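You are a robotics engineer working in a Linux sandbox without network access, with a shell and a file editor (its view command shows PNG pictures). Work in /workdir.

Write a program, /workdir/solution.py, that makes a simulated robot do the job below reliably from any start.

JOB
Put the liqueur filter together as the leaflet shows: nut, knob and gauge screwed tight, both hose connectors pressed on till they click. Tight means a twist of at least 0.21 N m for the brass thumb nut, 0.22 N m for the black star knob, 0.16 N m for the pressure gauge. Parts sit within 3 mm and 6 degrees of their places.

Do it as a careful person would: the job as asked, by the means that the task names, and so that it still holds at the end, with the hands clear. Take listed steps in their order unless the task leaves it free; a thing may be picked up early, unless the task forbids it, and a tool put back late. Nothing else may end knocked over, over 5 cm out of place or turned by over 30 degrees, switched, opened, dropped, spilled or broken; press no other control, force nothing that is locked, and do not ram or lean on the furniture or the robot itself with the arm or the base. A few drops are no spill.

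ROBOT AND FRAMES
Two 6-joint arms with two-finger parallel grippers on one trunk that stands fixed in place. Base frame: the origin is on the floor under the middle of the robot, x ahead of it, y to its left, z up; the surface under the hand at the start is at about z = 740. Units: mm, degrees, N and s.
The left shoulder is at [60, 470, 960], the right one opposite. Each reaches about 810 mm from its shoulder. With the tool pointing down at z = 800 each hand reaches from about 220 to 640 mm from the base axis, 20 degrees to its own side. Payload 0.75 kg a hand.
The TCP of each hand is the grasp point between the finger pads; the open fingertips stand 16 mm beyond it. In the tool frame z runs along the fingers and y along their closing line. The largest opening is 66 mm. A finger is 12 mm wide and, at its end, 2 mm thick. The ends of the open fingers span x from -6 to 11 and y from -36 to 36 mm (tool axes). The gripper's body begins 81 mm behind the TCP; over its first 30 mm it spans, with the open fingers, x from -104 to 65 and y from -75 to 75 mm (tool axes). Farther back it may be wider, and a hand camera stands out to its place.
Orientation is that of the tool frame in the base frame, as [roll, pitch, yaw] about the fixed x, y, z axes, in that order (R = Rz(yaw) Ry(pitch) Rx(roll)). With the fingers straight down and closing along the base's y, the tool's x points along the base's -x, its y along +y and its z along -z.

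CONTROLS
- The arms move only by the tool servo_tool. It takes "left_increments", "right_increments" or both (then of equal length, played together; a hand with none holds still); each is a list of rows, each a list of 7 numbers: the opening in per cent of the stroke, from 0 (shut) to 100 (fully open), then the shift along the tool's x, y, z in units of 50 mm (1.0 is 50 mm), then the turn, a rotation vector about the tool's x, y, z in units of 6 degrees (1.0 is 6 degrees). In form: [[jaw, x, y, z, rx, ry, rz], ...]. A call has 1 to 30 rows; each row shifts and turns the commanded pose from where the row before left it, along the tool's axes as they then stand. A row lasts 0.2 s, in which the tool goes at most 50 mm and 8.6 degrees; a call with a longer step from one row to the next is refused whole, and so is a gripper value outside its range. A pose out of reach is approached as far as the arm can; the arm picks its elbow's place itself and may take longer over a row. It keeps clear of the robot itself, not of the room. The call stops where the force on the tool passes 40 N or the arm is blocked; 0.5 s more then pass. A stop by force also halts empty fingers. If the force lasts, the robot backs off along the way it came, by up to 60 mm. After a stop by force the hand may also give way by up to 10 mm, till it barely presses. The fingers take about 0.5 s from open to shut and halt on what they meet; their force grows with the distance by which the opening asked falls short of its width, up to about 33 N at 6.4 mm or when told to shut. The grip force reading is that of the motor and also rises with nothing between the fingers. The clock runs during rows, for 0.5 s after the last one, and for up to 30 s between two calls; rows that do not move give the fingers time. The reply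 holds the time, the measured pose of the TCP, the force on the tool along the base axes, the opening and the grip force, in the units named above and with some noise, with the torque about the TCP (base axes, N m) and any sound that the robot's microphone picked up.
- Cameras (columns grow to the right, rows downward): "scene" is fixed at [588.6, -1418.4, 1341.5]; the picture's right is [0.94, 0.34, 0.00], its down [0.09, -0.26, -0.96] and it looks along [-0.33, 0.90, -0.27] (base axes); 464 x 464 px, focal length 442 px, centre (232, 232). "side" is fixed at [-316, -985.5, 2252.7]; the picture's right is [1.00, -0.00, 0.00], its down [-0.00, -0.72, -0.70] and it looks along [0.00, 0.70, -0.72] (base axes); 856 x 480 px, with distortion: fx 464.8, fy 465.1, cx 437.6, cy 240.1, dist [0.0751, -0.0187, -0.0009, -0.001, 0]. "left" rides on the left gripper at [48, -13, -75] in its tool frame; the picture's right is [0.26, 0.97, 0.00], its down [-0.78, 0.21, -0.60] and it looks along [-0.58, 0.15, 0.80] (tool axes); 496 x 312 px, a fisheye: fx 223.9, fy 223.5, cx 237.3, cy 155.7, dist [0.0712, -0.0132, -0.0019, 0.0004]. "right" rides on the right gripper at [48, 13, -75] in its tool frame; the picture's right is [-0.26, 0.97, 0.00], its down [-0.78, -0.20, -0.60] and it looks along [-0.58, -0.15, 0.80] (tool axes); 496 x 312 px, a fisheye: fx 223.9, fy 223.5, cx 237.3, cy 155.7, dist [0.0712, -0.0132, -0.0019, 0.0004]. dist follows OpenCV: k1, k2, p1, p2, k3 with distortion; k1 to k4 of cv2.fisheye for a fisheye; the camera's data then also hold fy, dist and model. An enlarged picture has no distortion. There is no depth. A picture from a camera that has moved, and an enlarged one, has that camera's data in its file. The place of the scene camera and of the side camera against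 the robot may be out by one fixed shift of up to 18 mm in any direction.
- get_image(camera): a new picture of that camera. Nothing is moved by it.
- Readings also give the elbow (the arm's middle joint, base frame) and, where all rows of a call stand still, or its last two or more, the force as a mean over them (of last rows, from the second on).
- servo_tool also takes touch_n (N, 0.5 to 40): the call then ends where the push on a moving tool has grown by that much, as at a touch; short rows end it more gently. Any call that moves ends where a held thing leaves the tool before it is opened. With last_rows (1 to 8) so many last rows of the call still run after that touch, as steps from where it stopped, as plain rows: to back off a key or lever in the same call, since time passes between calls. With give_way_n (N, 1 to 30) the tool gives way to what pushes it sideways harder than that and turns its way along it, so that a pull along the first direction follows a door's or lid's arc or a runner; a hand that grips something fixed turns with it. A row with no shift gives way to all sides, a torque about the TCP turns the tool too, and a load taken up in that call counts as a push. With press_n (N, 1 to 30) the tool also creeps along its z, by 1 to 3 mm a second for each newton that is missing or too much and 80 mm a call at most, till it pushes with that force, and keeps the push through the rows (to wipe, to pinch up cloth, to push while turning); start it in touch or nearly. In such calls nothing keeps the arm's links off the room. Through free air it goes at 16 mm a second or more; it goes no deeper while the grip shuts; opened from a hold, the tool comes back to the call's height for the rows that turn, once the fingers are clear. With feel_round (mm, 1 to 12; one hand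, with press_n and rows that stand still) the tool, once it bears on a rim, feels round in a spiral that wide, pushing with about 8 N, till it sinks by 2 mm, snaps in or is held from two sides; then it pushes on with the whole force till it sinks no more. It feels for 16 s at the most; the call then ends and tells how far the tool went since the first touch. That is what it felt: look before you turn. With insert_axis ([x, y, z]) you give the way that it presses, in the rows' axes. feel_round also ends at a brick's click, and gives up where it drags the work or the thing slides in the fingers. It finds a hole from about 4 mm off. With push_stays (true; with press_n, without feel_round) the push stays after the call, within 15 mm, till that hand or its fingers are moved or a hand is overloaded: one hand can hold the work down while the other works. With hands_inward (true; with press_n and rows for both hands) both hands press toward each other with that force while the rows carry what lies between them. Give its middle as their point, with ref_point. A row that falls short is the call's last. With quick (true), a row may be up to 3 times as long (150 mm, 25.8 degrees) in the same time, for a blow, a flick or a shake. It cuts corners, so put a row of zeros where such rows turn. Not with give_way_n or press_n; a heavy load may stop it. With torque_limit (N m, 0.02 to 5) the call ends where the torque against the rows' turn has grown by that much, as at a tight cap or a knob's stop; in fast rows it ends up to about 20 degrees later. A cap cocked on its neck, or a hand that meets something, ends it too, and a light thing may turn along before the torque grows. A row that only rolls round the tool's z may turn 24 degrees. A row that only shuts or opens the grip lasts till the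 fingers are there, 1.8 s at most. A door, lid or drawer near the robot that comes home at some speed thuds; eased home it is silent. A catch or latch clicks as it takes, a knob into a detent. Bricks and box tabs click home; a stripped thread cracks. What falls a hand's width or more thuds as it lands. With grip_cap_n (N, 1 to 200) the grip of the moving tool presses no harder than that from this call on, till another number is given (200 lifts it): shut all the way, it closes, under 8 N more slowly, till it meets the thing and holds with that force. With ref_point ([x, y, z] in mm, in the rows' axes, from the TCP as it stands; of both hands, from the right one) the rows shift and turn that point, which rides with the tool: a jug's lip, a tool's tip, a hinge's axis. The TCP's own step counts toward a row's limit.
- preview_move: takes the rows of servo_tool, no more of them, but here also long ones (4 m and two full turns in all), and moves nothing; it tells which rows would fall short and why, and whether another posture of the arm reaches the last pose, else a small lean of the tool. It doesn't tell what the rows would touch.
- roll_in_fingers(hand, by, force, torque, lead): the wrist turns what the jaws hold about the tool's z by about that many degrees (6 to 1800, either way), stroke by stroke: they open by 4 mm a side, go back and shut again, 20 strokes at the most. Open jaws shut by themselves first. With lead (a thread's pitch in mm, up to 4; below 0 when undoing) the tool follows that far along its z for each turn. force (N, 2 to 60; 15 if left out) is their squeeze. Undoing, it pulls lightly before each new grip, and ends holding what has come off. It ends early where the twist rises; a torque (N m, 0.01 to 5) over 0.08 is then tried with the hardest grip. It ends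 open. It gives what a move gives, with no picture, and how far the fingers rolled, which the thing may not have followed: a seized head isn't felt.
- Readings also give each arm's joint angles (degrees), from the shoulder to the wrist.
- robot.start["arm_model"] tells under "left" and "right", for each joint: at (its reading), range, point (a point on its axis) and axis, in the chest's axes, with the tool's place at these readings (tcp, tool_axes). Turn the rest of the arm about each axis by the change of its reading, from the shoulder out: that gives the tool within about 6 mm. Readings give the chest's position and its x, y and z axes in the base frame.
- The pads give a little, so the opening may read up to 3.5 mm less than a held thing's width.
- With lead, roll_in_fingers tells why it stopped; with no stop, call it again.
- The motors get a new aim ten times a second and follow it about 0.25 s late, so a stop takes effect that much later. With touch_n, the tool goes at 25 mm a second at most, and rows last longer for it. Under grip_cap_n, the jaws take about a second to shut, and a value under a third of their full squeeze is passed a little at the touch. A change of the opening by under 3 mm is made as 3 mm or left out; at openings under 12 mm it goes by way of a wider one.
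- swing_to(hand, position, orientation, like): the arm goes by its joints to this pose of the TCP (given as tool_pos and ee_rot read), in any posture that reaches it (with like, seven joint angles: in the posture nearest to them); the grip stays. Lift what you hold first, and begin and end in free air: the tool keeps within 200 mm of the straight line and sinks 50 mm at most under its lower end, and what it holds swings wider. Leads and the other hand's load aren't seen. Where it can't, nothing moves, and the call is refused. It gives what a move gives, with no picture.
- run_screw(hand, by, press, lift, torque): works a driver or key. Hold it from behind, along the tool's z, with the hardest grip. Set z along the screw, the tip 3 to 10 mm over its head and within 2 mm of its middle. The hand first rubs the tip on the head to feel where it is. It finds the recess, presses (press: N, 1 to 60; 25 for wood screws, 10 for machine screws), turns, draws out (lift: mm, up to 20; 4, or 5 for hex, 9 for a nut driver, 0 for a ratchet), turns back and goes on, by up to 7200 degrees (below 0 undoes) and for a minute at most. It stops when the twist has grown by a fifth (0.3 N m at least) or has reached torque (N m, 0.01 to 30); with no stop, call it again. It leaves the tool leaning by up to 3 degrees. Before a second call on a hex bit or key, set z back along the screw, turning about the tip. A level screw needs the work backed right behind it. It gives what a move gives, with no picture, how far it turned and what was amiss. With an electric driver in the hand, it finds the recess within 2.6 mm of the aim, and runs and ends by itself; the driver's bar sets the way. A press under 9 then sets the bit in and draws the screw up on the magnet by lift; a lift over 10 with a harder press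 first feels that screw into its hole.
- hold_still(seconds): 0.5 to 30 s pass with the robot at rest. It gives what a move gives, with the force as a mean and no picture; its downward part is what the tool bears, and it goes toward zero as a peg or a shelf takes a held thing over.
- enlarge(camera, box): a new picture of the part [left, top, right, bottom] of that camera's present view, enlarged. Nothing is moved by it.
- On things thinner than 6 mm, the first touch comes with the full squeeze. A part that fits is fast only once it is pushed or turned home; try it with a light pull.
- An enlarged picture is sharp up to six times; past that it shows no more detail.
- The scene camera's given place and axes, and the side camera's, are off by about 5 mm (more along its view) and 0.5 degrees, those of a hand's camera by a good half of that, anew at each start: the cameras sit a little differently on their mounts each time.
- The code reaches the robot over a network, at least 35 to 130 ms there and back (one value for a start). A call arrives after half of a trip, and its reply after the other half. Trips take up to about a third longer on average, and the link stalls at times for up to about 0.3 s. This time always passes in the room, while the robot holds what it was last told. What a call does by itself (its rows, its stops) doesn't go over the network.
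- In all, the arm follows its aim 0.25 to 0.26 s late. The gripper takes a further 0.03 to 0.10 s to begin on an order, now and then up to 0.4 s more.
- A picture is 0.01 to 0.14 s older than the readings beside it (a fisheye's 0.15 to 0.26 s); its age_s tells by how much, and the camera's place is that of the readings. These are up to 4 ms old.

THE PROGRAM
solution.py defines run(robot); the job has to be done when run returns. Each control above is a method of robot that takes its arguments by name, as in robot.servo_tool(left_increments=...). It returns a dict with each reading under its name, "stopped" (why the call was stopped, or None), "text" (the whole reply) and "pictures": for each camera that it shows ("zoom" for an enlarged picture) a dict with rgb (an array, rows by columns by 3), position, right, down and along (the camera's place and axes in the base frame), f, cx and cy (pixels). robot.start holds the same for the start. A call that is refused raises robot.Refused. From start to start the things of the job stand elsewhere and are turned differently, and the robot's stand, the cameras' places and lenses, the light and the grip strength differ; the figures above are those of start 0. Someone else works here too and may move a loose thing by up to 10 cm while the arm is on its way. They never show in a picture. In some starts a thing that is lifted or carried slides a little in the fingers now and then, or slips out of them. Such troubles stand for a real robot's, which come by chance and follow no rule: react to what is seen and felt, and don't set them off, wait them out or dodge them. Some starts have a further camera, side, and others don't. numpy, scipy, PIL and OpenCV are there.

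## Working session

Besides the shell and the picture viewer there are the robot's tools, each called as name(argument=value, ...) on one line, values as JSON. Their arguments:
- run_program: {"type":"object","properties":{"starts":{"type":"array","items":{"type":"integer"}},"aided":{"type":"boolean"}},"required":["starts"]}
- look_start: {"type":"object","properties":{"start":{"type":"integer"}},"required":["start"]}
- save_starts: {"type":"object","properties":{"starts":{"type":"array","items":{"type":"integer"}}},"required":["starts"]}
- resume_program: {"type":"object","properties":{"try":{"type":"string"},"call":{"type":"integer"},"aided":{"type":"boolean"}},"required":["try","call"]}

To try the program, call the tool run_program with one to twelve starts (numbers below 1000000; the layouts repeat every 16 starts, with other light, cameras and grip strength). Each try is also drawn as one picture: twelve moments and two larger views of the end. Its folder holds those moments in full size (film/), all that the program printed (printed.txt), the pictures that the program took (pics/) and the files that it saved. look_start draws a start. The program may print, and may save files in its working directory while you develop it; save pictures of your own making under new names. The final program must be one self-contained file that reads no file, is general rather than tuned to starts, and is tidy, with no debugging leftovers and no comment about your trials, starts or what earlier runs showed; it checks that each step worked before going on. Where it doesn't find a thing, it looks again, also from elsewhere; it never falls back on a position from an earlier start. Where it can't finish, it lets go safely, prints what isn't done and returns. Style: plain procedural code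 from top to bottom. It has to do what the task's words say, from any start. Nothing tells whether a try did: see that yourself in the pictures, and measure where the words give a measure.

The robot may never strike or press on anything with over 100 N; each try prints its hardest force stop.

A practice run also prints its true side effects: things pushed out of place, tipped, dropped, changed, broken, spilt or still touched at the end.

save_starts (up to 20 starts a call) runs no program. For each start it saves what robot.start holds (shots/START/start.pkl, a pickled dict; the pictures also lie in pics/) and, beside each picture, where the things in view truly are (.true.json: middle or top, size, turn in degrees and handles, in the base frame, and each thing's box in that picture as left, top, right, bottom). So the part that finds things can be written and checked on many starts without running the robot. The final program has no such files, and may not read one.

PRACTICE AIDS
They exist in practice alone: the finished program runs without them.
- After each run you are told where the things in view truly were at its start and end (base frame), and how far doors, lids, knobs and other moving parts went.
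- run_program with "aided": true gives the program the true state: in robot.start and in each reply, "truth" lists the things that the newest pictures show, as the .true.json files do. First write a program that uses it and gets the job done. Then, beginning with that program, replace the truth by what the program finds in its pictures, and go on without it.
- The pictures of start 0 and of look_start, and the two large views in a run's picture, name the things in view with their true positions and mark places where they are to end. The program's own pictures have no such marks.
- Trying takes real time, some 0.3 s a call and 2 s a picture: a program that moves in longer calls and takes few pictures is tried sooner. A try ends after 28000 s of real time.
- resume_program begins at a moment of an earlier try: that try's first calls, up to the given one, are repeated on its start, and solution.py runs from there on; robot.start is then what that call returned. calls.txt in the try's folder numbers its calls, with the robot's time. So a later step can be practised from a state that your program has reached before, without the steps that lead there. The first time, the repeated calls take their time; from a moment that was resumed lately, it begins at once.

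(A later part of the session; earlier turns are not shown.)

```bash
cd /workdir && cat dev/src/s3_vision.py dev/src/s4_base.py dev/src/s5_parts.py
```

```text
# ---------------------------------------------------------------- pictures

def project(pic, points):
    """Pixels of points given in the camera's frame."""
    x, y, z = points[..., 0], points[..., 1], points[..., 2]
    if pic.dist is None:
        scale = 1 / np.maximum(z, 1e-3)
    else:
        r = np.hypot(x, y) + 1e-9
        t = np.arctan2(r, z)
        scale = t * np.polyval([*pic.dist[::-1], 1], t * t) / r
    return np.stack([pic.cx + pic.f * x * scale, pic.cy + pic.fy * y * scale], -1)


def pixels(pic, points):
    return project(pic, carry(inverse(pic.T), points))


def rays(pic, uv):
    """Directions, in the base frame, in which pixels look."""
    a = (np.asarray(uv, float) - [pic.cx, pic.cy]) / [pic.f, pic.fy]
    r = np.linalg.norm(a, axis=-1, keepdims=True) + 1e-9
    if pic.dist is None:
        t = np.arctan(r)
    else:
        t = r.copy()
        for _ in range(6):
            t = r / np.polyval([*pic.dist[::-1], 1], t * t)
    return np.concatenate([a / r * np.sin(t), np.cos(t)], -1) @ pic.T[:3, :3].T


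def on_level(pic, uv, z):
    d = rays(pic, uv)
    return pic.T[:3, 3] + d * (z - pic.T[2, 3]) / np.minimum(d[..., 2:], -1e-3)


def lens_of(data):
    return Bag(f=data["f"], fy=data.get("fy", data["f"]), cx=data["cx"], cy=data["cy"], size=np.array(data["rgb"].shape[1::-1]),
               dist=np.array(data["dist"]) if data.get("model") == "fisheye" else None)


def eye(arm, fix=None):
    """The hand camera's pose in the tool's frame."""
    fix = arm.fix if fix is None else fix
    return shifted(arm.mount, fix[6:9]) @ pose(from_rotvec(fix[9:]), 0)


def aimed_lens(arm, T):
    """The hand camera as it would be with the tool at T."""
    return Bag(**vars(arm.lens), T=T @ eye(arm))


def develop(arm, data):
    pic = lens_of(data)
    pic.arm, pic.rgb, pic.width, pic.tone = arm, data["rgb"], arm.width, None
    pic.q = backward(arm, camera_pose(data) @ inverse(arm.mount))
    pic.tool = forward(arm, pic.q + arm.fix[:6])
    pic.T = pic.tool @ eye(arm)
    pic.soft = 16 * np.sqrt(cv2.GaussianBlur(pic.rgb.astype(np.float32), (0, 0), 0.8) + 6)
    pic.covered = finger_mask(pic)
    return pic


def photo(arm):
    return develop(arm, S.robot.get_image(camera=arm.name)["pictures"][arm.name])


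def closeup(arm, points, margin=6):
    """An enlarged picture that takes in the given points."""
    uv = pixels(aimed_lens(arm, tool(arm)), points)
    size = arm.lens.size
    low, high = np.clip(uv.min(0) - margin, 0, size), np.clip(uv.max(0) + margin, 0, size)
    half = np.clip((high - low).max() / 2, 40, 130)
    middle = np.clip((low + high) / 2, half, size - half)
    box = [int(v) for v in (*(middle - half), *(middle + half))]
    return develop(arm, S.robot.enlarge(camera=arm.name, box=box)["pictures"]["zoom"])


def finger_hulls(width):
    """Corner points of the convex pieces of both fingers, in the tool's frame."""
    return [[[x, side * (width / 2 + y), z] for x0, x1, y0, y1, z in piece for x in (x0, x1) for y in (y0, y1)]
            for side in (1, -1) for piece in FINGER]


def finger_mask(pic):
    mask = np.zeros(pic.rgb.shape[:2], np.uint8)
    share = np.linspace(0, 1, 9)[:, None, None, None]
    for hull in np.array(finger_hulls(pic.width)):
        points = carry(inverse(eye(pic.arm)), (hull[:, None] * share + hull[None] * (1 - share)).reshape(-1, 3))
        uv = np.clip(project(pic, points[points[:, 2] > 8]), -3000, 3000)
        cv2.fillConvexPoly(mask, cv2.convexHull(uv.astype(np.int32)), 1)
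    reach = int(pic.f * 0.035)
    dark = cv2.GaussianBlur(pic.rgb.max(2), (0, 0), 1.0) < 70
    mask = (cv2.dilate(mask, np.ones((2 * reach + 1,) * 2, np.uint8)) & dark) | cv2.erode(mask, np.ones((reach,) * 2, np.uint8))
    if pic.dist is not None:
        v, u = np.indices(mask.shape)
        mask |= np.hypot(u - pic.cx, v - pic.cy) > 250
    return cv2.dilate(mask, np.ones((7, 7), np.uint8)) > 0


def in_sight(pic, uv):
    ok = (uv > 3).all(-1) & (uv < pic.size - 3).all(-1)
    at = np.where(ok[..., None], uv, 0).astype(int)
    return ok & ~pic.covered[at[..., 1], at[..., 0]]


def look_up(image, uv):
    uv = (uv - 0.5).astype(np.float32)
    return cv2.remap(image, uv[..., 0], uv[..., 1], cv2.INTER_LINEAR, borderMode=cv2.BORDER_REPLICATE)


# ---------------------------------------------------------------- fitting shapes to edges

def shape_of(rims=(), walls=(), lines=(), solids=(), block=None):
    """Rims (x, y, z, radius), round walls (x, y, z0, z1, r0, r1) and lines give edges; solids and a block hide them."""
    points, tangents = [np.zeros((0, 3))], [np.zeros((0, 3))]
    for x, y, z, r in rims:
        a = np.linspace(0, 2 * np.pi, int(10 + 2 * r), endpoint=False)
        points.append(np.c_[x + r * np.cos(a), y + r * np.sin(a), 0 * a + z])
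        tangents.append(np.c_[-np.sin(a), np.cos(a), 0 * a])
    for a, b in np.array(lines, float).reshape(-1, 2, 3):
        count = int(3 + np.linalg.norm(b - a) / 7)
        points.append(a + (np.arange(count)[:, None] + 0.5) / count * (b - a))
        tangents.append(np.tile(unit(b - a), (count, 1)))
    strips = [(x, y, z0 + t * (z1 - z0), r0 + t * (r1 - r0), (r1 - r0) / (z1 - z0), side)
              for x, y, z0, z1, r0, r1 in walls for count in [int(3 + (z1 - z0) / 3)]
              for t in (np.arange(count) + 0.5) / count for side in (1, -1)]
    return Bag(points=np.vstack(points), tangents=np.vstack(tangents), strips=np.array(strips).reshape(-1, 6),
               solids=list(solids), block=block)


def hidden(shape, points, viewpoint):
    d = viewpoint - points
    d[abs(d) < 1e-6] = 1e-6
    out = np.zeros(len(points), bool)
    flat = d[:, 0] ** 2 + d[:, 1] ** 2
    for x, y, z0, z1, r in shape.solids:
        px, py = points[:, 0] - x, points[:, 1] - y
        b = px * d[:, 0] + py * d[:, 1]
        square = b * b - flat * (px * px + py * py - (r - 0.25) ** 2)
        root = np.sqrt(np.maximum(square, 0))
        t0, t1 = (z0 + 0.25 - points[:, 2]) / d[:, 2], (z1 - 0.25 - points[:, 2]) / d[:, 2]
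        enter = np.maximum(np.maximum((-b - root) / flat, np.minimum(t0, t1)), 0)
        out |= (square > 0) & (np.minimum(np.minimum((root - b) / flat, np.maximum(t0, t1)), 1) > enter)
    if shape.block is not None:
        t0, t1 = (np.add(shape.block[0], 0.3) - points) / d, (np.subtract(shape.block[1], 0.3) - points) / d
        out |= np.minimum(np.maximum(t0, t1).min(1), 1) > np.maximum(np.minimum(t0, t1).max(1), 0)
    return out


def outline(pic, shape, T, screens=()):
    """The edge points of a shape at T that the picture can show, their pixels and the edges' normals."""
    viewpoint = carry(inverse(T), pic.T[:3, 3])
    x, y, z, r, slope, side = shape.strips.T
    cosine = (r + slope * (viewpoint[2] - z)) / (np.hypot(viewpoint[0] - x, viewpoint[1] - y) + 1e-6)
    a = np.arctan2(viewpoint[1] - y, viewpoint[0] - x) + side * np.arccos(np.clip(cosine, -1, 1))
    seen = abs(cosine) < 0.97
    points = np.vstack([shape.points, np.c_[x + r * np.cos(a), y + r * np.sin(a), z][seen]])
    tangents = np.vstack([shape.tangents, np.c_[slope * np.cos(a), slope * np.sin(a), 0 * a + 1][seen]])
    keep = ~hidden(shape, points, viewpoint)
    points, tangents = carry(T, points[keep]), tangents[keep] @ T[:3, :3].T
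    uv = pixels(pic, points)
    keep = in_sight(pic, uv)
    for other, place in screens:
        keep &= ~hidden(other, carry(inverse(place), points), carry(inverse(place), pic.T[:3, 3]))
    along = pixels(pic, points[keep] + 0.1 * tangents[keep]) - uv[keep]
    return points[keep], uv[keep], along[:, ::-1] * [1, -1] / (np.linalg.norm(along, axis=1, keepdims=True) + 1e-9)


def nearest_edges(pic, uv, normals, span):
    """How far along each normal the best edge lies, and how much it can be trusted."""
    s = np.arange(-span - 1, span + 1.01, 0.5)
    line = uv[:, None] + s[:, None] * normals[:, None]
    across = 1.3 * (normals[:, ::-1] * [1, -1])[:, None]
    profile = (look_up(pic.soft, line - across) + look_up(pic.soft, line) + look_up(pic.soft, line + across)) / 3
    slope = np.linalg.norm(profile[:, 2:] - profile[:, :-2], axis=2)
    inner, s = slope[:, 1:-1], s[2:-2]
    merit = ((inner >= slope[:, :-2]) & (inner > slope[:, 2:])) * np.minimum(inner, 22) * np.exp(-(s / span) ** 2)
    k, best = np.arange(len(uv)), merit.argmax(1)
    before, peak, after = slope[k, best], slope[k, best + 1], slope[k, best + 2]
    offset = s[best] + 0.25 * (before - after) / np.minimum(before - 2 * peak + after, -1e-6)
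    return offset, (merit.max(1) > 0) * np.clip((peak - 2.0) / 6, 0, 1)


def twist_between(A, B):
    """Turn (degrees, about A's origin) and shift that take pose A to pose B."""
    return np.r_[to_rotvec(B[:3, :3] @ A[:3, :3].T), B[:3, 3] - A[:3, 3]]


def fit(pics, shape, T, spans, doubt, screens=(), anchor=None):
    """Pulls a shape onto the edges of pictures, searching spans millimetres wide.

    doubt says by how much (degrees about, millimetres along the base axes) it may leave the anchor pose."""
    anchor = T if anchor is None else anchor
    prior = np.diag(1 / np.array(doubt, float) ** 2)
    result = Bag(T=T, score=0.0, count=0, info=0 * prior)
    for span in spans:
        found = []
        for pic in pics:
            points, uv, normals = outline(pic, shape, T, screens)
            if len(points) > 5:
                reach = float(np.clip(span * pic.f / np.linalg.norm(T[:3, 3] - pic.T[:3, 3]), 2.0, 30.0))
                offset, trust = nearest_edges(pic, uv, normals, reach)
                found.append((pic, carry(inverse(T), points), uv + offset[:, None] * normals, normals, trust, reach))
        if not found:
            return result
        for _ in range(2):
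            info, pull, good = 0 * prior, np.zeros(6), []
            for pic, local, edge, normals, trust, reach in found:
                points = carry(T, local)
                uv = pixels(pic, points + 0.05 * np.eye(4, 3)[:, None])
                miss = ((edge - uv[3]) * normals).sum(1)
                G = ((uv[:3] - uv[3]) * normals).sum(2).T / 0.05
                J = np.c_[np.radians(np.cross(points - T[:3, 3], G)), G]
                soft = max(0.25 * reach, 0.6)
                weight = trust / (1 + (miss / soft) ** 2) / (2.5 * soft) ** 2
                info, pull = info + J.T @ (J * weight[:, None]), pull + J.T @ (weight * miss)
                good.append(trust * np.exp(-(miss / (1.5 * soft)) ** 2))
            step = np.linalg.solve(info + prior, pull + prior @ twist_between(T, anchor))
            T = pose(from_rotvec(step[:3]) @ T[:3, :3], T[:3, 3] + step[3:])
        good = np.concatenate(good)
        result = Bag(T=T, score=float(good.mean()), count=len(good), info=info)
    return result
# ---------------------------------------------------------------- the base, and calibration on it

def base_shape(with_rod, stack=0.0, bell=False):
    """The base's edges; a stack of discs that high, or the bell, hides its middle."""
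    corners = [(-88.45, -56.2), (88.45, -56.2), (88.45, 56.2), (-88.45, 56.2)]
    pins = [(*NIPPLE["red"], 5.5), (*NIPPLE["blue"], 4.05), (*STUD, 4.6)]
    rims = [(*NIPPLE["red"], PLATE + 0.6, 14.85), (*NIPPLE["blue"], PLATE + 0.6, 14.85)]
    rims += [(x, y, PLATE + 11.9, r - 0.4) for x, y, r in pins]
    walls = [(x, y, PLATE + 2, PLATE + 11, r, r) for x, y, r in pins]
    solids = [(x, y, PLATE, PLATE + 12, r) for x, y, r in pins] + [(0, 0, PLATE, SHOULDER - 1.3, 4.9), (0, 0, PLATE, ROD_TOP - 1.6, 2.7)]
    if stack:
        solids += [(0, 0, PLATE, BOSS + stack, 23.5), (0, 0, PLATE, PLATE + 9, 31.5)]
    else:
        rims.append((0, 0, BOSS - 1.7, 21.5))
    if bell:
        solids += [(0, 0, PLATE, 130, 31), (0, 0, PLATE, 168, 21)]
    elif with_rod:
        rims += [(0, 0, ROD_TOP - 1.6, 2.5), (0, 0, SHOULDER - 1.3, 4.85)]
        walls += [(0, 0, BOSS + 3, SHOULDER - 2, 4.8, 4.8), (0, 0, SHOULDER + 3, ROD_TOP - 2, 2.8, 2.8)]
    lines = [((*corners[k - 1], PLATE - 0.5), (*corners[k], PLATE - 0.5)) for k in range(4)]
    return shape_of(rims, walls, lines, solids, ((*corners[0], 0), (*corners[2], PLATE - 0.5)))


def base_pose(x, y, yaw):
    return pose(about_z(yaw), [x, y, TABLE])


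def blobs(mask, least):
    count, labels, stats, middles = cv2.connectedComponentsWithStats(mask.astype(np.uint8))
    return [(middles[k] + 0.5, stats[k, 4], labels == k) for k in range(1, count) if stats[k, 4] >= least]


def spot_base(pic):
    """Finds the base by its red and blue patch."""
    r, g, b = np.log(cv2.GaussianBlur(pic.rgb.astype(np.float32), (0, 0), 1.0) / pic.arm.tint + 4).transpose(2, 0, 1)
    spots = []
    for mask in ((r - g > 0.3 + 1.2 * np.maximum(g - b, 0)) & (r > 4), (b - g > 0.3) & (b - r > 0.5) & (b > 4)):
        mask = cv2.morphologyEx((mask & ~pic.covered).astype(np.uint8), cv2.MORPH_CLOSE, np.ones((5, 5), np.uint8))
        spots.append([on_level(pic, middle, TABLE + PLATE) for middle, _, _ in blobs(mask, 20)])
    best, shape = None, base_shape(False, S.stack, S.bell_on)
    for red in spots[0]:
        for blue in spots[1]:
            if 115 < np.linalg.norm(blue - red) < 155:
                R = about_z(bearing(blue - red))
                T = pose(R, (red + blue) / 2 - R @ [0, NIPPLE["red"][1], PLATE])
                uv = pixels(pic, carry(T, [[x, y, PLATE] for x in (-60, -42, 42) for y in (0, 20, 40)]))
                colours = look_up(pic.rgb, uv[None])[0] / pic.arm.tint + 4
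                if np.median(colours.max(1) / colours.min(1)) < 1.3:
                    seen = fit([pic], shape, T, (9, 7, 5, 3, 2, 1), (4, 4, 6, 15, 15, 15))
                    if seen.score > 0.5 and seen.count > 90 and (best is None or seen.score > best.score):
                        best, best.grey = seen, colours
    return best


def renew(pic):
    pic.tool = forward(pic.arm, pic.q + pic.arm.fix[:6])
    pic.T = pic.tool @ eye(pic.arm)


def sighting(pic, seen):
    """Keeps a fitted base as the camera saw it, with weights that allow for play in the arm."""
    R = np.kron(np.eye(2), pic.T[:3, :3])
    spread = R.T @ np.linalg.inv(seen.info + 1e-4 * np.eye(6)) @ R + np.diag([0.15] * 3 + [0.5] * 3) ** 2
    return Bag(pic=pic, T=inverse(pic.T) @ seen.T, weights=np.linalg.cholesky(np.linalg.inv(spread)).T)


def solve_calibration(sightings):
    """The joint offsets, camera mounts and base pose that explain all sightings best."""
    usual = np.r_[np.zeros(6), S.arms[0].seat, np.zeros(9), S.arms[1].seat, np.zeros(6)]
    doubt = np.array([v for arm in S.arms for v in [1.5, 1.0, 1.5, 3.0, 2.5, 3.0] + [arm.seat_doubt] * 3 + [0.3] * 3] + [1e4] * 3)
    x = np.r_[S.arms[0].fix, S.arms[1].fix, S.base[:2, 3], bearing(S.base[:, 0])]

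    def misfit(view, x):
        fix = x[:12] if view.pic.arm is S.arms[0] else x[12:24]
        camera = forward(view.pic.arm, view.pic.q + fix[:6]) @ eye(view.pic.arm, fix)
        return view.weights @ twist_between(view.T, inverse(camera) @ base_pose(*x[24:27]))

    for _ in range(5):
        info, pull = np.diag(1 / doubt ** 2), (usual - x) / doubt ** 2
        for view in sightings:
            miss, J = misfit(view, x), np.zeros((6, 27))
            for k in [*(range(12) if view.pic.arm is S.arms[0] else range(12, 24)), 24, 25, 26]:
                J[:, k] = (misfit(view, x + 0.01 * np.eye(27)[k]) - miss) / 0.01
            weight = 1 / (1 + miss @ miss / 25)
            info, pull = info + weight * J.T @ J, pull - weight * J.T @ miss
        x = x + np.linalg.solve(info, pull)
    S.arms[0].fix, S.arms[1].fix, S.base = x[:12], x[12:24], base_pose(*x[24:27])
    for view in sightings:
        view.miss = length(misfit(view, x))
        renew(view.pic)


def clear_view(arm, poses, points, view=None):
    """The share of the points that the hand camera would see past what covers its view, the open fingers at least."""
    return in_sight(view or arm.open_view, project(arm.lens, carry(inverse(poses @ eye(arm)), points))).mean(-1)


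def viewpoints(arm, marks, far, share=1.0):
    """Reachable poses in free air, about that far from the marks, from which the hand camera sees them."""
    middle, draw, count = marks.mean(0), np.random.default_rng(0).uniform, 6000
    R = pointing(bearing(middle - arm.shoulder) + draw(-70, 70, count), draw(-12, 45, count)) @ about_z(draw(-130, 130, count))
    poses = pose(R, middle - (R @ draw([[-0.35], [-0.15], [0.7]], [[0.15], [0.15], [1.3]], (count, 3, 1)))[..., 0] * far)
    joints = joints_for(arm, poses)
    poses = poses[(slack(joints) > 8) & (abs(joints[:, 3]) < 70) & (clear_view(arm, poses, marks) >= share)][:400]
    return poses[clearance(arm, surroundings(), poses, STROKE, STROKE) > 28] if len(poses) else poses


def look_down_on(marks, far, arms, shun=()):
    """Brings one of the hand cameras steeply over the marks, well away from the shunned points of view."""
    best = None
    for arm in arms:
        poses = viewpoints(arm, marks, far)
        if len(poses):
            cameras, joints = (poses @ eye(arm))[:, :3, 3], joints_for(arm, poses)
            cost = 12 * (1 - unit(cameras - marks.mean(0))[:, 2]) + strain(joints) + abs(joints - arm.q).max(1) / 120
            for point in shun:
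                cost += 5 * np.maximum(0, 1 - length(cameras - point) / (0.7 * far))
            if best is None or cost.min() < best[0]:
                best = cost.min(), arm, poses[cost.argmin()]
    if best is None:
        return None
    take_turn(best[1])
    travel(best[1], best[2])
    if best[1].jaw < STROKE:
        set_jaw(best[1], STROKE)
    return best[1]


def find_base(around_here):
    """Looks for the base at one place after another."""
    for x, y in around_here:
        marks = np.array([[x + dx, y + dy, TABLE + PLATE] for dx in (-105, 0, 105) for dy in (-105, 0, 105)])
        for arm in sorted(S.arms, key=lambda arm: -y * arm.side):
            seen = look_down_on(marks, 270, [arm]) and spot_base(photo(arm))
            if seen:
                return move_base(seen.T)
    raise Trouble("the base was not found")


def calibration_views(arm, count):
    """Widely differing poses from which the hand camera sees the whole base."""
    marks = carry(S.base, [[x, y, PLATE] for x in (-85, 0, 85) for y in (-52, -28, 52)] + [[0, 0, ROD_TOP]])
    poses = viewpoints(arm, marks, 185, 0.85)
    poses = poses[clear_view(arm, poses, marks[1::6]) == 1] if len(poses) else poses
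    if len(poses) < count:
        raise Trouble("the base can't be seen from within reach")
    joints = joints_for(arm, poses) * [1.5, 1, 0.7, 1, 1, 0.4]
    chosen = [int(np.argmin(length(joints - joints.mean(0))))]
    while len(chosen) < count:
        chosen.append(int(length(joints[:, None] - joints[chosen]).min(1).argmax()))
    return [poses[k] for k in sorted(chosen, key=lambda k: joints[k, 5])]


def seat_camera(arm, pics):
    """Finds how the camera sits on the hand from the outline of the open fingertips."""
    lines = [((x0, side * y0, 16), (x1, side * y1, z1)) for side in (1, -1)
             for x0, y0, x1, y1, z1 in ((-1.6, 33, 8.0, 33, 16), (-1.6, 33, -4.3, 33, 2), (8.0, 35.7, 10.9, 41.6, 2))]
    for pic in pics:
        pic.T, pic.covered = arm.mount, np.zeros_like(pic.covered)
        pic.soft = np.repeat(2 * np.clip(cv2.GaussianBlur(pic.rgb.max(2).astype(np.float32), (0, 0), 0.8), 45, 125)[..., None], 3, 2)
    fits = [fit(pics, shape_of(lines=lines), upright([x, y, 0]), (5, 4, 3, 2, 1.5, 1, 0.7), (0.01, 0.01, 0.01, 6, 6, 6), anchor=np.eye(4))
            for x in (-5, 0, 5) for y in (-3, 3)]
    best = max(fits, key=lambda seen: seen.score)
    if best.score > 0.5:
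        arm.seat, arm.seat_doubt = -best.T[:3, 3], 0.5


def calibrate():
    """Learns where the hands and their cameras truly are by looking at the base from many sides."""
    sightings, greys = [], []
    for arm in S.arms:
        take_turn(arm)
        tips = []
        for k, T in enumerate(calibration_views(arm, 8)):
            travel(arm, T, rest=3)
            seen = spot_base(photo(arm))
            if k % 3 == 0:
                tips.append(closeup(arm, carry(tool(arm), [[2, y, z] for y in (-44, 44) for z in (0, 16)])))
            if seen is None:
                continue
            greys += [(arm, colour) for colour in seen.grey if 60 < colour.max() < 235]
            close = closeup(arm, carry(seen.T, [[x, y, PLATE] for x in (-90, 90) for y in (-58, 58)] + [[0, 0, ROD_TOP]]))
            seen = fit([close], base_shape(False), seen.T, (3, 2, 1, 1), (3, 3, 3, 8, 8, 8))
            if seen.score > 0.4:
                sightings.append(sighting(close, seen))
        if sum(view.pic.arm is arm for view in sightings) < 4:
            raise Trouble("the base could not be seen well enough")
        seat_camera(arm, tips)
        grey = np.median([colour / colour.mean() for who, colour in greys if who is arm] + [np.ones(3)], axis=0)
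        arm.tint = (grey / STEEL).astype(np.float32)
    for spans in ((3, 2, 1.5, 1), (1.5, 1, 0.7)):
        solve_calibration(sightings)
        sightings = [sighting(view.pic, fit([view.pic], base_shape(True), S.base, spans, (0.7, 0.7, 0.7, 3, 3, 3)))
                     for view in sightings]
    solve_calibration(sightings)
    return sightings


def lookouts(arm):
    """Poses from which a hand camera overlooks its half of the table."""
    return [pose(pointing(0, 6), [x, y * arm.side, 975]) for x, y in ((300, 120), (470, 130), (390, 250), (475, 370), (300, 370))]
# ---------------------------------------------------------------- the loose parts

BOARD, LOOK, LET_GO = 9.0, 65.0, 9.0
BOARDS = [((125, 120), []), ((125, 85), [(x, y) for x in (-82, 82) for y in (-40, 40)])]


def lathe(rims, walls, solids):
    """A round part's edges: rims (z, radius), walls (z0, z1, r0, r1) and solids (z0, z1, radius)."""
    return shape_of([(0, 0, *rim) for rim in rims], [(0, 0, *wall) for wall in walls], (), [(0, 0, *s) for s in solids])


def knob_shape():
    shape = lathe((), (), [(5.9, 17.8, 17.1), (17.8, 20.8, 14.4)])
    lobes = 1 + 0.05 * np.cos(np.radians(36 * np.arange(60)))
    rims = [circle(r * lobes, z, 60) for z, r in ((5.9, 18.05), (17.8, 18.0), (20.8, 15.2))]
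    shape.points = np.vstack(rims)
    shape.tangents = np.vstack([unit(np.roll(rim, -1, 0) - np.roll(rim, 1, 0)) for rim in rims])
    return shape


def washer_skin(height, inner, outer):
    faces = [(z, inner + share * (outer - inner), facing, None) for z, facing in ((height, 90), (0, -90)) for share in (0.3, 0.75)]
    return faces + [(height / 2, outer, 0, None)]


# bulk: round sections (z0, z1, radius). skin: rings (z, radius, upward slant of the normal, colour if not the part's own).
# signs: patches of colour that give it away (colour, height over the table, radius, z in the part).
# holds: (z, width, offset from the axis, least and most lean, cost). drops: by how much it may be let go above its place.
# regrip: z and width of the hold by which it is screwed or pressed home. tight: the twist that it needs.
RING = Bag(name="ring", shape=lathe([(7.5, 29.6), (8, 24.3), (0.5, 23.65)], [], []), bulk=[(0, 8, 30)],
           skin=washer_skin(8, 24, 30), signs=[(None, 12, 30, 4)], two_sided=True, drops=range(6, 17, 2),
           holds=[(z, 6, side * 27, 0, 50, cost) for z, cost in ((6.5, 0), (8.0, 1), (9.5, 4)) for side in (1, -1)])
DISC = Bag(name="disc", shape=lathe([(9.7, 21.8), (0.3, 21.8), (10, 6.45)], [(1, 9, 21.85, 21.85)], [(0, 9.7, 21.75)]), bulk=[(0, 10, 22)],
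           skin=washer_skin(10, 6.4, 22), signs=[(None, 15, 22, 7)], two_sided=True, drops=range(2, 71, 6),
           holds=[(6.5, 44, 0, 0, 50, 0), (8.0, 44, 0, 0, 50, 0.5), (9.5, 44, 0, 0, 50, 2)])
NUT = Bag(name="nut", shape=lathe([(13, 15.7), (13, 6.4), (0.7, 16)], [(1, 12, 16, 16)], [(0, 12.8, 15.7)]), bulk=[(0, 13, 16)],
          skin=washer_skin(13, 6.4, 16), signs=[(None, 17, 16, 9)], two_sided=True, drops=(4,),
          holds=[(7.5, 32, 0, 0, 50, 0), (10.0, 32, 0, 0, 50, 0.5)], regrip=(10.0, 32), tight=0.21)
BELL = Bag(name="bell", shape=lathe([(110.2, 13.9), (110.4, 3.6), (95.7, 13.9), (91, 28.5), (0.5, 28.4)], [(96, 110, 13.9, 13.9), (1, 90, 28.4, 28.4)],
                                    [(90, 110.2, 13.9), (0.5, 92.5, 28.3)]), bulk=[(0, 92, 28.6), (92, 111, 14)],
           skin=[(111, 10, 90, "steel"), (107, 14, 0, "steel"), (100, 14, 0, "steel"), (94, 19, 75, "steel"), (92, 26, 60, "steel")]
           + [(z, 28.6, 0, "glass") for z in (16, 36, 56, 76)] + [(2.5, 28.6, 0, "steel")],
           signs=[("steel", 104, 28, 96), ("glass", 34, 32, 48)], two_sided=False, drops=(0,),
           holds=[(103.0, 28, 0, 0, 30, 0), (105.5, 28, 0, 0, 60, 0.5), (62.0, 57, 0, 55, 135, 3)])
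KNOB = Bag(name="knob", shape=knob_shape(), bulk=[(0, 6, 13), (6, 21, 19)],
           skin=[(21, 6, 90, None), (21, 14, 80, None), (16, 18, 0, None), (8, 18, 0, None), (5.7, 16, -90, None), (0, 8, -90, "brass")],
           signs=[(None, 22, 18, 14)], two_sided=False, drops=(3,),
           holds=[(12.0, 35.5, 0, 0, 135, 0), (15.0, 35.5, 0, 0, 50, 0.5)], regrip=(14.0, 36.5), tight=0.22)
GAUGE = Bag(name="gauge", shape=lathe([(31.8, 17.75), (31.1, 19.45), (15.5, 19.9), (0, 9.9)], [(15.5, 30, 19.85, 19.85), (0, 15, 9.9, 9.9)],
                                      [(15.5, 31.1, 19.6), (0, 15.5, 9.9)]), bulk=[(0, 15, 10), (15, 32, 20)],
            skin=[(32, 9, 90, "steel"), (32, 16.5, 90, "steel"), (32, 18, 90, "steel"), (25, 20, 5, "steel"), (3, 10, -25, "brass"), (9, 10, -35, "brass")],
            signs=[("white", 36, 19, 30), ("brass", 24, 10, 6)], two_sided=False, drops=(2,),
            holds=[(23.0, 40, 0, 0, 135, 0), (27.0, 40, 0, 0, 60, 0.5)], regrip=(24.0, 40), tight=0.16)
PLUG = Bag(name="plug", shape=lathe([(0, 10.9), (0, 7.1), (22, 8), (45, 4.0), (45, 2.9)],
                                    [(0, 19, 10.9, 10.9), (19, 22, 10.9, 8), (24, 31, 5.3, 4.1), (31, 38, 5.3, 4.1), (38, 45, 5.3, 4.1)],
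                                    [(0, 19, 10.9), (19, 22, 8), (22, 45, 4.1)]), bulk=[(0, 20, 11), (20, 45, 5)],
           skin=[(2, 10.9, 0, None), (10, 10.9, 0, None), (17, 10.9, 0, None), (21, 8.5, 60, None)] + [(z, 4, 0, "steel") for z in (28, 35, 42)],
           signs=[(None, 18, 12, 10)], two_sided=False, drops=(0,),
           holds=[(11.0, 22, 0, 0, 135, 0), (14.0, 22, 0, 0, 65, 0.5)], regrip=(28.0, 10))


def list_parts():
    """The parts in the leaflet's order, each with its place on the base and the height from which it goes on."""
    rows = [("red seal ring", RING, "coral", (0, 0, PLATE + 2), ROD_TOP + 12)]
    for k, colour in enumerate(("sky", "brown", "sky", "yellow", "sky", "white", "sky")):
        name = "blue spacer disc" if colour == "sky" else colour + " filter pad"
        rows.append((name, DISC, colour, (0, 0, BOSS + 10 * k), ROD_TOP + 12))
    rows += [("brass thumb nut", NUT, "brass", (0, 0, BOSS + 70), ROD_TOP + 12),
             ("clear filter bell", BELL, "steel", (0, 0, PLATE + 10), ROD_TOP + 12),
             ("black star knob", KNOB, "black", (0, 0, PLATE + 121), ROD_TOP + 12),
             ("pressure gauge", GAUGE, "white", (*STUD, PLATE + 2), PLATE + 35)]
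    rows += [(colour + " hose connector", PLUG, colour, (*NIPPLE[colour], PLATE + 2), PLATE + 35) for colour in NIPPLE]
    return [Bag(name=name, kind=kind, colour=colour, place=np.array(place, float), hover=hover, T=None, near=None, fitted=False, shunned=[])
            for name, kind, colour, place, hover in rows]
```

```bash
cd /workdir && cat dev/src/s6_plan.py
```

```text
# ---------------------------------------------------------------- room to move

def surface(bulk):
    """Points all over a stack of round sections (z0, z1, radius)."""
    rings = [circle(r, z, 3 + r) for z0, z1, r in bulk for z in np.linspace(z0, z1, int(2 + (z1 - z0) / 7))]
    return np.vstack(rings + [circle(r / 2, z1, 5) for _, z1, r in bulk if r > 9])


def flat_blocks():
    """The boards and the base's plate, each as its pose, half length, half width and height."""
    return [(board.T, *board.half, BOARD) for board in S.boards] + ([] if S.base is None else [(S.base, 90, 57.5, PLATE)])


def surroundings(without=None):
    """What the hands have to keep off: points on the parts and on the pins and pegs, and blocks."""
    points = [carry(part.T, surface(part.kind.bulk)) for part in S.parts if part is not without and part.T is not None]
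    points += [carry(board.T, surface([(BOARD, BOARD + 9, 3.5)]) + [x, y, 0]) for board in S.boards for x, y in board.pegs]
    blocks = flat_blocks() + [(upright([-40, 0, TABLE]), 215, 580, 95)]
    if any(part.T is None and part.kind is BELL for part in S.parts):
        blocks.append((upright([450, 0, TABLE]), 260, 900, ROD_TOP + 5))
    if S.base is not None:
        blocks += [(S.base @ pose(about_z(way), 0), 21.3, 8.8, BOSS) for way in range(0, 180, 45)]
        points.append(carry(S.base, surface([(BOSS, SHOULDER, 4.8), (SHOULDER, ROD_TOP, 2.7)])))
        points += [carry(S.base, surface([(PLATE + 4, PLATE + 12, 4.7)]) + [x, y, 0]) for x, y in (STUD, *NIPPLE.values())]
    return Bag(points=np.vstack(points + [np.zeros((0, 3))]), blocks=blocks)


def outside(*overs):
    """Distance from a box, given by how far a point lies beyond each pair of its faces."""
    return np.sqrt(sum(np.maximum(over, 0) ** 2 for over in overs)) + np.minimum(np.maximum.reduce(overs), 0)


def off_hand(arm, p, inner, outer):
    """Distance of points (tool frame) from the hand, with the fingers anywhere between two openings."""
    x, y, z = p[..., 0], abs(p[..., 1]), p[..., 2]
    back = 16 - z
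    finger = outside(abs(back - 48) - 48, 0.94 * (abs(x - 2) - np.clip(6 + 0.365 * back, 6, 30)),
                     np.maximum(inner / 2 - y, 0.96 * (y - outer / 2 - np.clip(2.5 + 0.28 * back, 2.5, 22))))
    rail = outside(abs(x) - 21, y - 75, abs(z + 94) - 13)
    wrist = outside(abs(x + 10) - 45, y - 35, abs(z + 175) - 70)
    camera = length(p - np.float32([53, -14.5 * arm.side, -82])) - 12.5
    stalk = outside(abs(x - 35) - 15, y - 18, abs(z + 92) - 6)
    dummy = outside(abs(0.906 * (x + 87.4) - 0.423 * (z + 115)) - 21, y - 21, abs(0.423 * (x + 87.4) + 0.906 * (z + 115)) - 12)
    return np.minimum.reduce([finger, rail, wrist, camera, stalk, dummy])


def hand_points(arm, inner, outer):
    """Points along the hand's edges."""
    points = [[2 + a * min(6 + 0.365 * back, 30), b * y, 16 - back] for back in (0, 4, 9, 15, 24, 40, 63)
              for y in (inner / 2, outer / 2 + 2.5 + 0.28 * back) for a in (1, -1) for b in (1, -1)]
    points += [[x, y, z] for x in (21, -21) for y in (-75, -38, 0, 38, 75) for z in (-81, -107)]
    points += [[x, y, z] for x, z in ((-101.5, -96), (-111.5, -117), (35, -150), (35, -235), (-45, -235)) for y in (-21, 21)]
    return np.vstack([points, [53, -14.5 * arm.side, -82] + 12.5 * unit([[1, 0, 0], [1, 0, 0.5], [1, 0, 1], [0.5, 0, 1], [0, 0, 1]])])


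def off_blocks(room, p):
    high, short = p[..., 2] - TABLE, np.interp(p[..., 1], GRID[0, :, 1], S.back) - 6 - p[..., 0]
    gaps = [high, outside(short, high - 92), np.maximum(short, 0.45 * high + 0.9 * short), 740 - p[..., 0]]
    for T, half_x, half_y, top in room.blocks:
        local = (p - T[:3, 3]) @ T[:3, :3]
        gaps.append(outside(abs(local[..., 0]) - half_x, abs(local[..., 1]) - half_y, local[..., 2] - top))
    return np.minimum.reduce(gaps)


def clearance(arm, room, poses, inner, outer):
    """The least gap around the hand at each pose. Fingertips may come closer to a flat top than the rest."""
    edges = hand_points(arm, inner, outer)
    gaps = (off_blocks(room, carry(poses, edges)) + np.clip(edges[:, 2] / 8 + 1, -4, 3)).min(-1)
    centres = backed(poses, 70)[:, :3, 3]
    low, high = centres.min(0) - 150, centres.max(0) + 150
    near = room.points[((room.points > low) & (room.points < high)).all(1)]
    if len(near):
        gaps = np.minimum(gaps, off_hand(arm, carry(inverse(poses), near).astype(np.float32), inner, outer).min(-1))
    return gaps


def path_cost(arm, room, path, inner, outer, least=4.0):
    """Rates several candidate paths at once; path holds one stack of poses for each of their stations."""
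    joints = joints_for(arm, np.array(path))
    cost = strain(joints).max(0) + np.where(np.ptp(joints, axis=0)[:, 3:].max(1) > 60, np.inf, 0)
    gaps = np.full(len(cost), np.inf)
    for poses in path:
        live = np.isfinite(cost) & (gaps >= least)
        if live.any():
            gaps[live] = np.minimum(gaps[live], clearance(arm, room, poses[live], inner, outer))
    return np.where(gaps >= least, cost + (np.maximum(11 - gaps, 0) / 4.5) ** 2, np.inf)


def load_clearance(room, kind, poses):
    """The least gap around a carried part at each of its poses."""
    gaps = off_blocks(room, carry(poses, surface(kind.bulk))).min(-1)
    if len(room.points):
        local = carry(inverse(poses), room.points)
        for z0, z1, r in kind.bulk:
            gaps = np.minimum(gaps, outside(length(local[..., :2]) - r, abs(local[..., 2] - (z0 + z1) / 2) - (z1 - z0) / 2).min(-1))
    return gaps


def travel(arm, goal, **options):
    """Goes to a pose in free air by the joints, arching as high over the things on the table as is needed."""
    room, start, end = surroundings(arm.held), arm.q, joints_for(arm, goal)
    share = np.linspace(0, 1, 201)[:, None]
    best = None
    for lift in (0, 4, 8, 13, 19, 26, 34):
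        ramp = min(0.3, lift / (2 * lift + abs(end - start)[:3].max() + 1e-6)) + 1e-6
        path = (start + (end - start) * np.clip((share - 0.7 * ramp) / (1 - 1.4 * ramp), 0, 1)
                + lift * np.clip(np.minimum(share, 1 - share) / ramp, 0, 1) * [0, -1, 0.55, 0, 0.3, 0])
        path = np.clip(path, np.minimum(JOINT_LOW, np.minimum(start, end)), np.maximum(JOINT_HIGH, np.maximum(start, end)))
        poses = forward(arm, path[::4] + arm.fix[:6])
        gaps = clearance(arm, room, poses, arm.width, arm.width)
        if arm.held:
            gaps = np.minimum(gaps, load_clearance(room, arm.held.kind, poses @ arm.G))
        away = [length(poses[:, :3, 3] - poses[k, :3, 3]) for k in (0, -1)]
        spare = (gaps - np.minimum(25, np.minimum(gaps[0] + 0.1 * away[0], gaps[-1] + 0.1 * away[1]) - 4)).min()
        if best is None or spare > best[0]:
            best = spare, path
        if spare >= 0:
            break
    if best[0] < -15:
        raise Trouble("no free way was found for the arm")
    poses, joints, last = forward(arm, best[1]), [], arm.read
    for k in range(1, len(poses)):
        far, wide = gap(last, poses[k + 1]) if k + 1 < len(poses) else (99, 99)
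        if far > (30 if arm.held else 38) or wide > 7:
            joints.append(best[1][k])
            last = poses[k]
    return follow(arm, joints, 45.0, **options)


def park(arm):
    goal = pose(pointing(0, 5), [290, 500 * arm.side, 1010])
    if gap(tool(arm), goal)[0] > 40:
        travel(arm, goal, rest=0)


def take_turn(arm):
    """Gets the other hand out of the way."""
    S.busy = other(arm)
    park(other(arm))
    S.busy = arm


# ---------------------------------------------------------------- choosing grips

HEADINGS = np.arange(0.0, 360.0, 7.5)
DETOUR = 8.0


def grip_at(arm, z, width, lean, aside=0.0, ahead=2.0, cost=0.0):
    """A way to hold a part. G is the part's pose in the tool's frame."""
    R = pointing(0, lean)
    return Bag(arm=arm, G=inverse(pose(R, [0, 0, z] - R @ [ahead, aside * arm.side, 12])), lean=lean, z=z, width=width, cost=cost)


def grips(kind):
    """Ways to hold a part, best first. A camera that looks along a part's axis can't tell its tilt."""
    found = []
    for arm in S.arms:
        for z, width, aside, least, most, cost in kind.holds:
            for lean in np.arange(-most, most + 1, 5.0):
                blind = 0 if kind in (RING, DISC) else 2.5 * np.exp(-((lean + 38) / 25) ** 2)
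                if least <= abs(lean) and (abs(lean) < 70 or lean % 15 == 0):
                    found.append(grip_at(arm, z, width, lean, aside, cost=cost + blind + 0.01 * np.clip(lean, 0, 50)))
    return sorted(found, key=lambda grip: grip.cost + abs(grip.lean) / 10)


def around(T, G, headings=HEADINGS):
    """Tool poses that hold a round part at T, from all sides."""
    return T @ pose(about_z(headings), 0) @ inverse(G)


def best_way(grip, room, poses, stations, openings):
    """The best of several tool poses, each with a path through the stations. Upright and level hands are preferred.

    openings lists by how much the fingers open beyond the part, with the least gap allowed and a cost."""
    tilt = np.degrees(np.arccos(np.clip(-poses[:, 2, 2], -1, 1)))
    cost = np.where((tilt < 92) & (abs(poses[:, 2, 1]) < 0.6), (tilt / 31) ** 2 + (poses[:, 2, 1] / 0.25) ** 2, np.inf)
    poses, cost, best = poses[np.isfinite(cost)], cost[np.isfinite(cost)], None
    for play, least, extra in openings:
        if len(poses) and (best is None or best.cost > cost.min() + extra + 2):
            opening = min(grip.width + play, STROKE)
            total = path_cost(grip.arm, room, stations(poses), grip.width - 2, opening, least) + cost + extra
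            if total.min() < (best.cost if best else np.inf):
                best = Bag(T=poses[total.argmin()], cost=total.min(), opening=opening)
    return best


def way_to_take(part, T, grip, room):
    headings = (60 * np.arange(6)[:, None] + [-8, 0, 8]).ravel() if part.kind is KNOB else HEADINGS
    return best_way(grip, room, around(T, grip.G, headings), lambda poses: [backed(poses, back) for back in (0, 12, 30, LOOK)]
                    + [shifted(poses, up * UP) for up in (20, 55)], ((20, 4, 0), (12, 3, 1.5), (7, 0.5, 4)))


def way_to_put(T, rise, grip, G, room, least=4.0):
    """The best way to lower a held part to T from that far above, let go of it and come back up."""
    return best_way(grip, room, around(T, G), lambda poses: [shifted(poses, up * UP) for up in np.linspace(0, rise, int(2 + rise / 14))],
                    [(LET_GO, least, 0)])


def way_to_fit(part, grip, G, room, least=4.0):
    """As way_to_put, at the part's place on the base; a part on the rod may be let go above its place."""
    x, y, z = part.place
    best = None
    for drop in part.kind.drops:
        if drop == part.kind.drops[0] or z + drop < SHOULDER - 14:
            way = way_to_put(S.base @ upright([x, y, z + drop]), part.hover - z - drop, grip, G, room, least)
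            if way and (best is None or way.cost + drop / 25 < best.cost):
                best = Bag(T=way.T, cost=way.cost + drop / 25, drop=drop)
            elif best:
                break
    return best


def turning_arc(arm, room, T, G, width):
    """The longest run of headings over which the hand can turn a part at T."""
    headings = np.arange(0.0, 360.0, 3.0)
    poses = around(T, G, headings)
    cost = path_cost(arm, room, [poses, shifted(poses, -4 * UP), shifted(poses, 15 * UP)], width - 2, width + 9, 3.0)
    q = joints_for(arm, poses)
    linked = np.isfinite(cost + np.roll(cost, 1)) & (abs(q - np.roll(q, 1, 0)).max(1) < 12)
    best, run = (0, 0), 0
    for k in range(2 * len(headings)):
        run = min(run + 1, len(headings) - 1) if linked[k % len(headings)] else 0
        best = max(best, (run, k))
    return 3.0 * best[1] - 3.0 * best[0], 3.0 * best[1]


def cheapest(options, *legs):
    """The grip for which all legs together cost least, with the way for each leg."""
    best = None
    for grip in options:
        ways, cost = [], grip.cost
        for leg in legs:
            if cost < (best.cost if best else np.inf):
                ways.append(leg(grip))
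                cost += ways[-1].cost if ways[-1] else np.inf
        if cost < (best.cost if best else np.inf):
            best = Bag(grip=grip, ways=ways, cost=cost, stop=None)
    return best


def remembered(leg):
    known = {}
    return lambda grip: known[id(grip)] if id(grip) in known else known.setdefault(id(grip), leg(grip))


def free_spots(room, radius):
    """Flat, open places on the table or a board, the handiest for both arms first."""
    spots = GRID[::3, ::3].reshape(-1, 3).copy()
    space = CELL * cv2.distanceTransform(np.pad(np.uint8(S.bare), 1), cv2.DIST_L2, 5)[1:-1:3, 1:-1:3].ravel() - 10
    for T, half_x, half_y, top in flat_blocks():
        local = abs(carry(inverse(T), spots))
        beyond = outside(local[:, 0] - half_x, local[:, 1] - half_y)
        if top == BOARD:
            spots[beyond < 0, 2] += BOARD
            beyond = np.where(abs(beyond) > radius + 6, 40 + abs(beyond), 0)
        space = np.minimum(space, beyond)
    space = np.minimum(space, length(spots[:, None, :2] - room.points[::4, :2]).min(1))
    reach = np.max([length(spots[:, :2] - arm.shoulder[:2]) for arm in S.arms], axis=0)
    cost = np.where((space > radius + 16) & (spots[:, 0] > 260) & (reach < 950), reach - 2 * np.minimum(space - radius, 60), np.inf)
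    chosen = []
    for k in np.argsort(cost):
        if np.isfinite(cost[k]) and len(chosen) < 8 and all(length(spots[k] - spot) > 75 for spot in chosen):
            chosen.append(spots[k])
    return chosen


def stops_for(part, room):
    """Poses in which a part may be put down to be taken anew: standing, or if it doesn't stand now, lying any way round."""
    radius, height = max(r for _, _, r in part.kind.bulk), part.kind.bulk[-1][1]
    stops = [[upright(spot)] for spot in free_spots(room, radius)]
    if part.T[2, 2] < 0.5 and not part.kind.two_sided:
        stops += [[pose(about_z(way) @ about_y(90), spot + radius * UP) @ upright(-height / 2 * UP) for way in range(0, 360, 30)]
                  for spot in free_spots(room, max(radius, 0.45 * height))]
    return stops


def plan_carry(part):
    """How to take a part and where to bring it: to its place, or to a spot from where another grip gets it there."""
    room, options = surroundings(part), grips(part.kind)
    take = remembered(lambda grip: way_to_take(part, part.T, grip, room))
    fit_on = remembered(lambda grip: way_to_fit(part, grip, grip.G, room))
    for grip in options:
        grip.cost += 3 * part.shunned.count((grip.arm.name, grip.lean))
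    best = cheapest(options, take, fit_on)
    if best and best.cost < DETOUR + 4:
        return best
    fallback, tried = None, 0
    for stops in stops_for(part, room):
        if tried >= 3:
            break
        worked = False
        for stop in stops:
            second = cheapest([grip for grip in options if abs(grip.lean) <= 90], lambda grip: way_to_take(part, stop, grip, room), fit_on)
            first = (second or not fallback) and cheapest(options, take, lambda grip: way_to_put(stop, 40, grip, grip.G, room))
            if first:
                first.stop, first.cost = stop, first.cost + (second.cost if second else np.inf) + DETOUR
                fallback, worked = fallback or first, worked or bool(second)
                if second and (not best or first.cost < best.cost):
                    best = first
        tried += worked
    if not (best or fallback):
        raise Trouble("no way was found to take it and bring it to its place")
    return best or fallback
```

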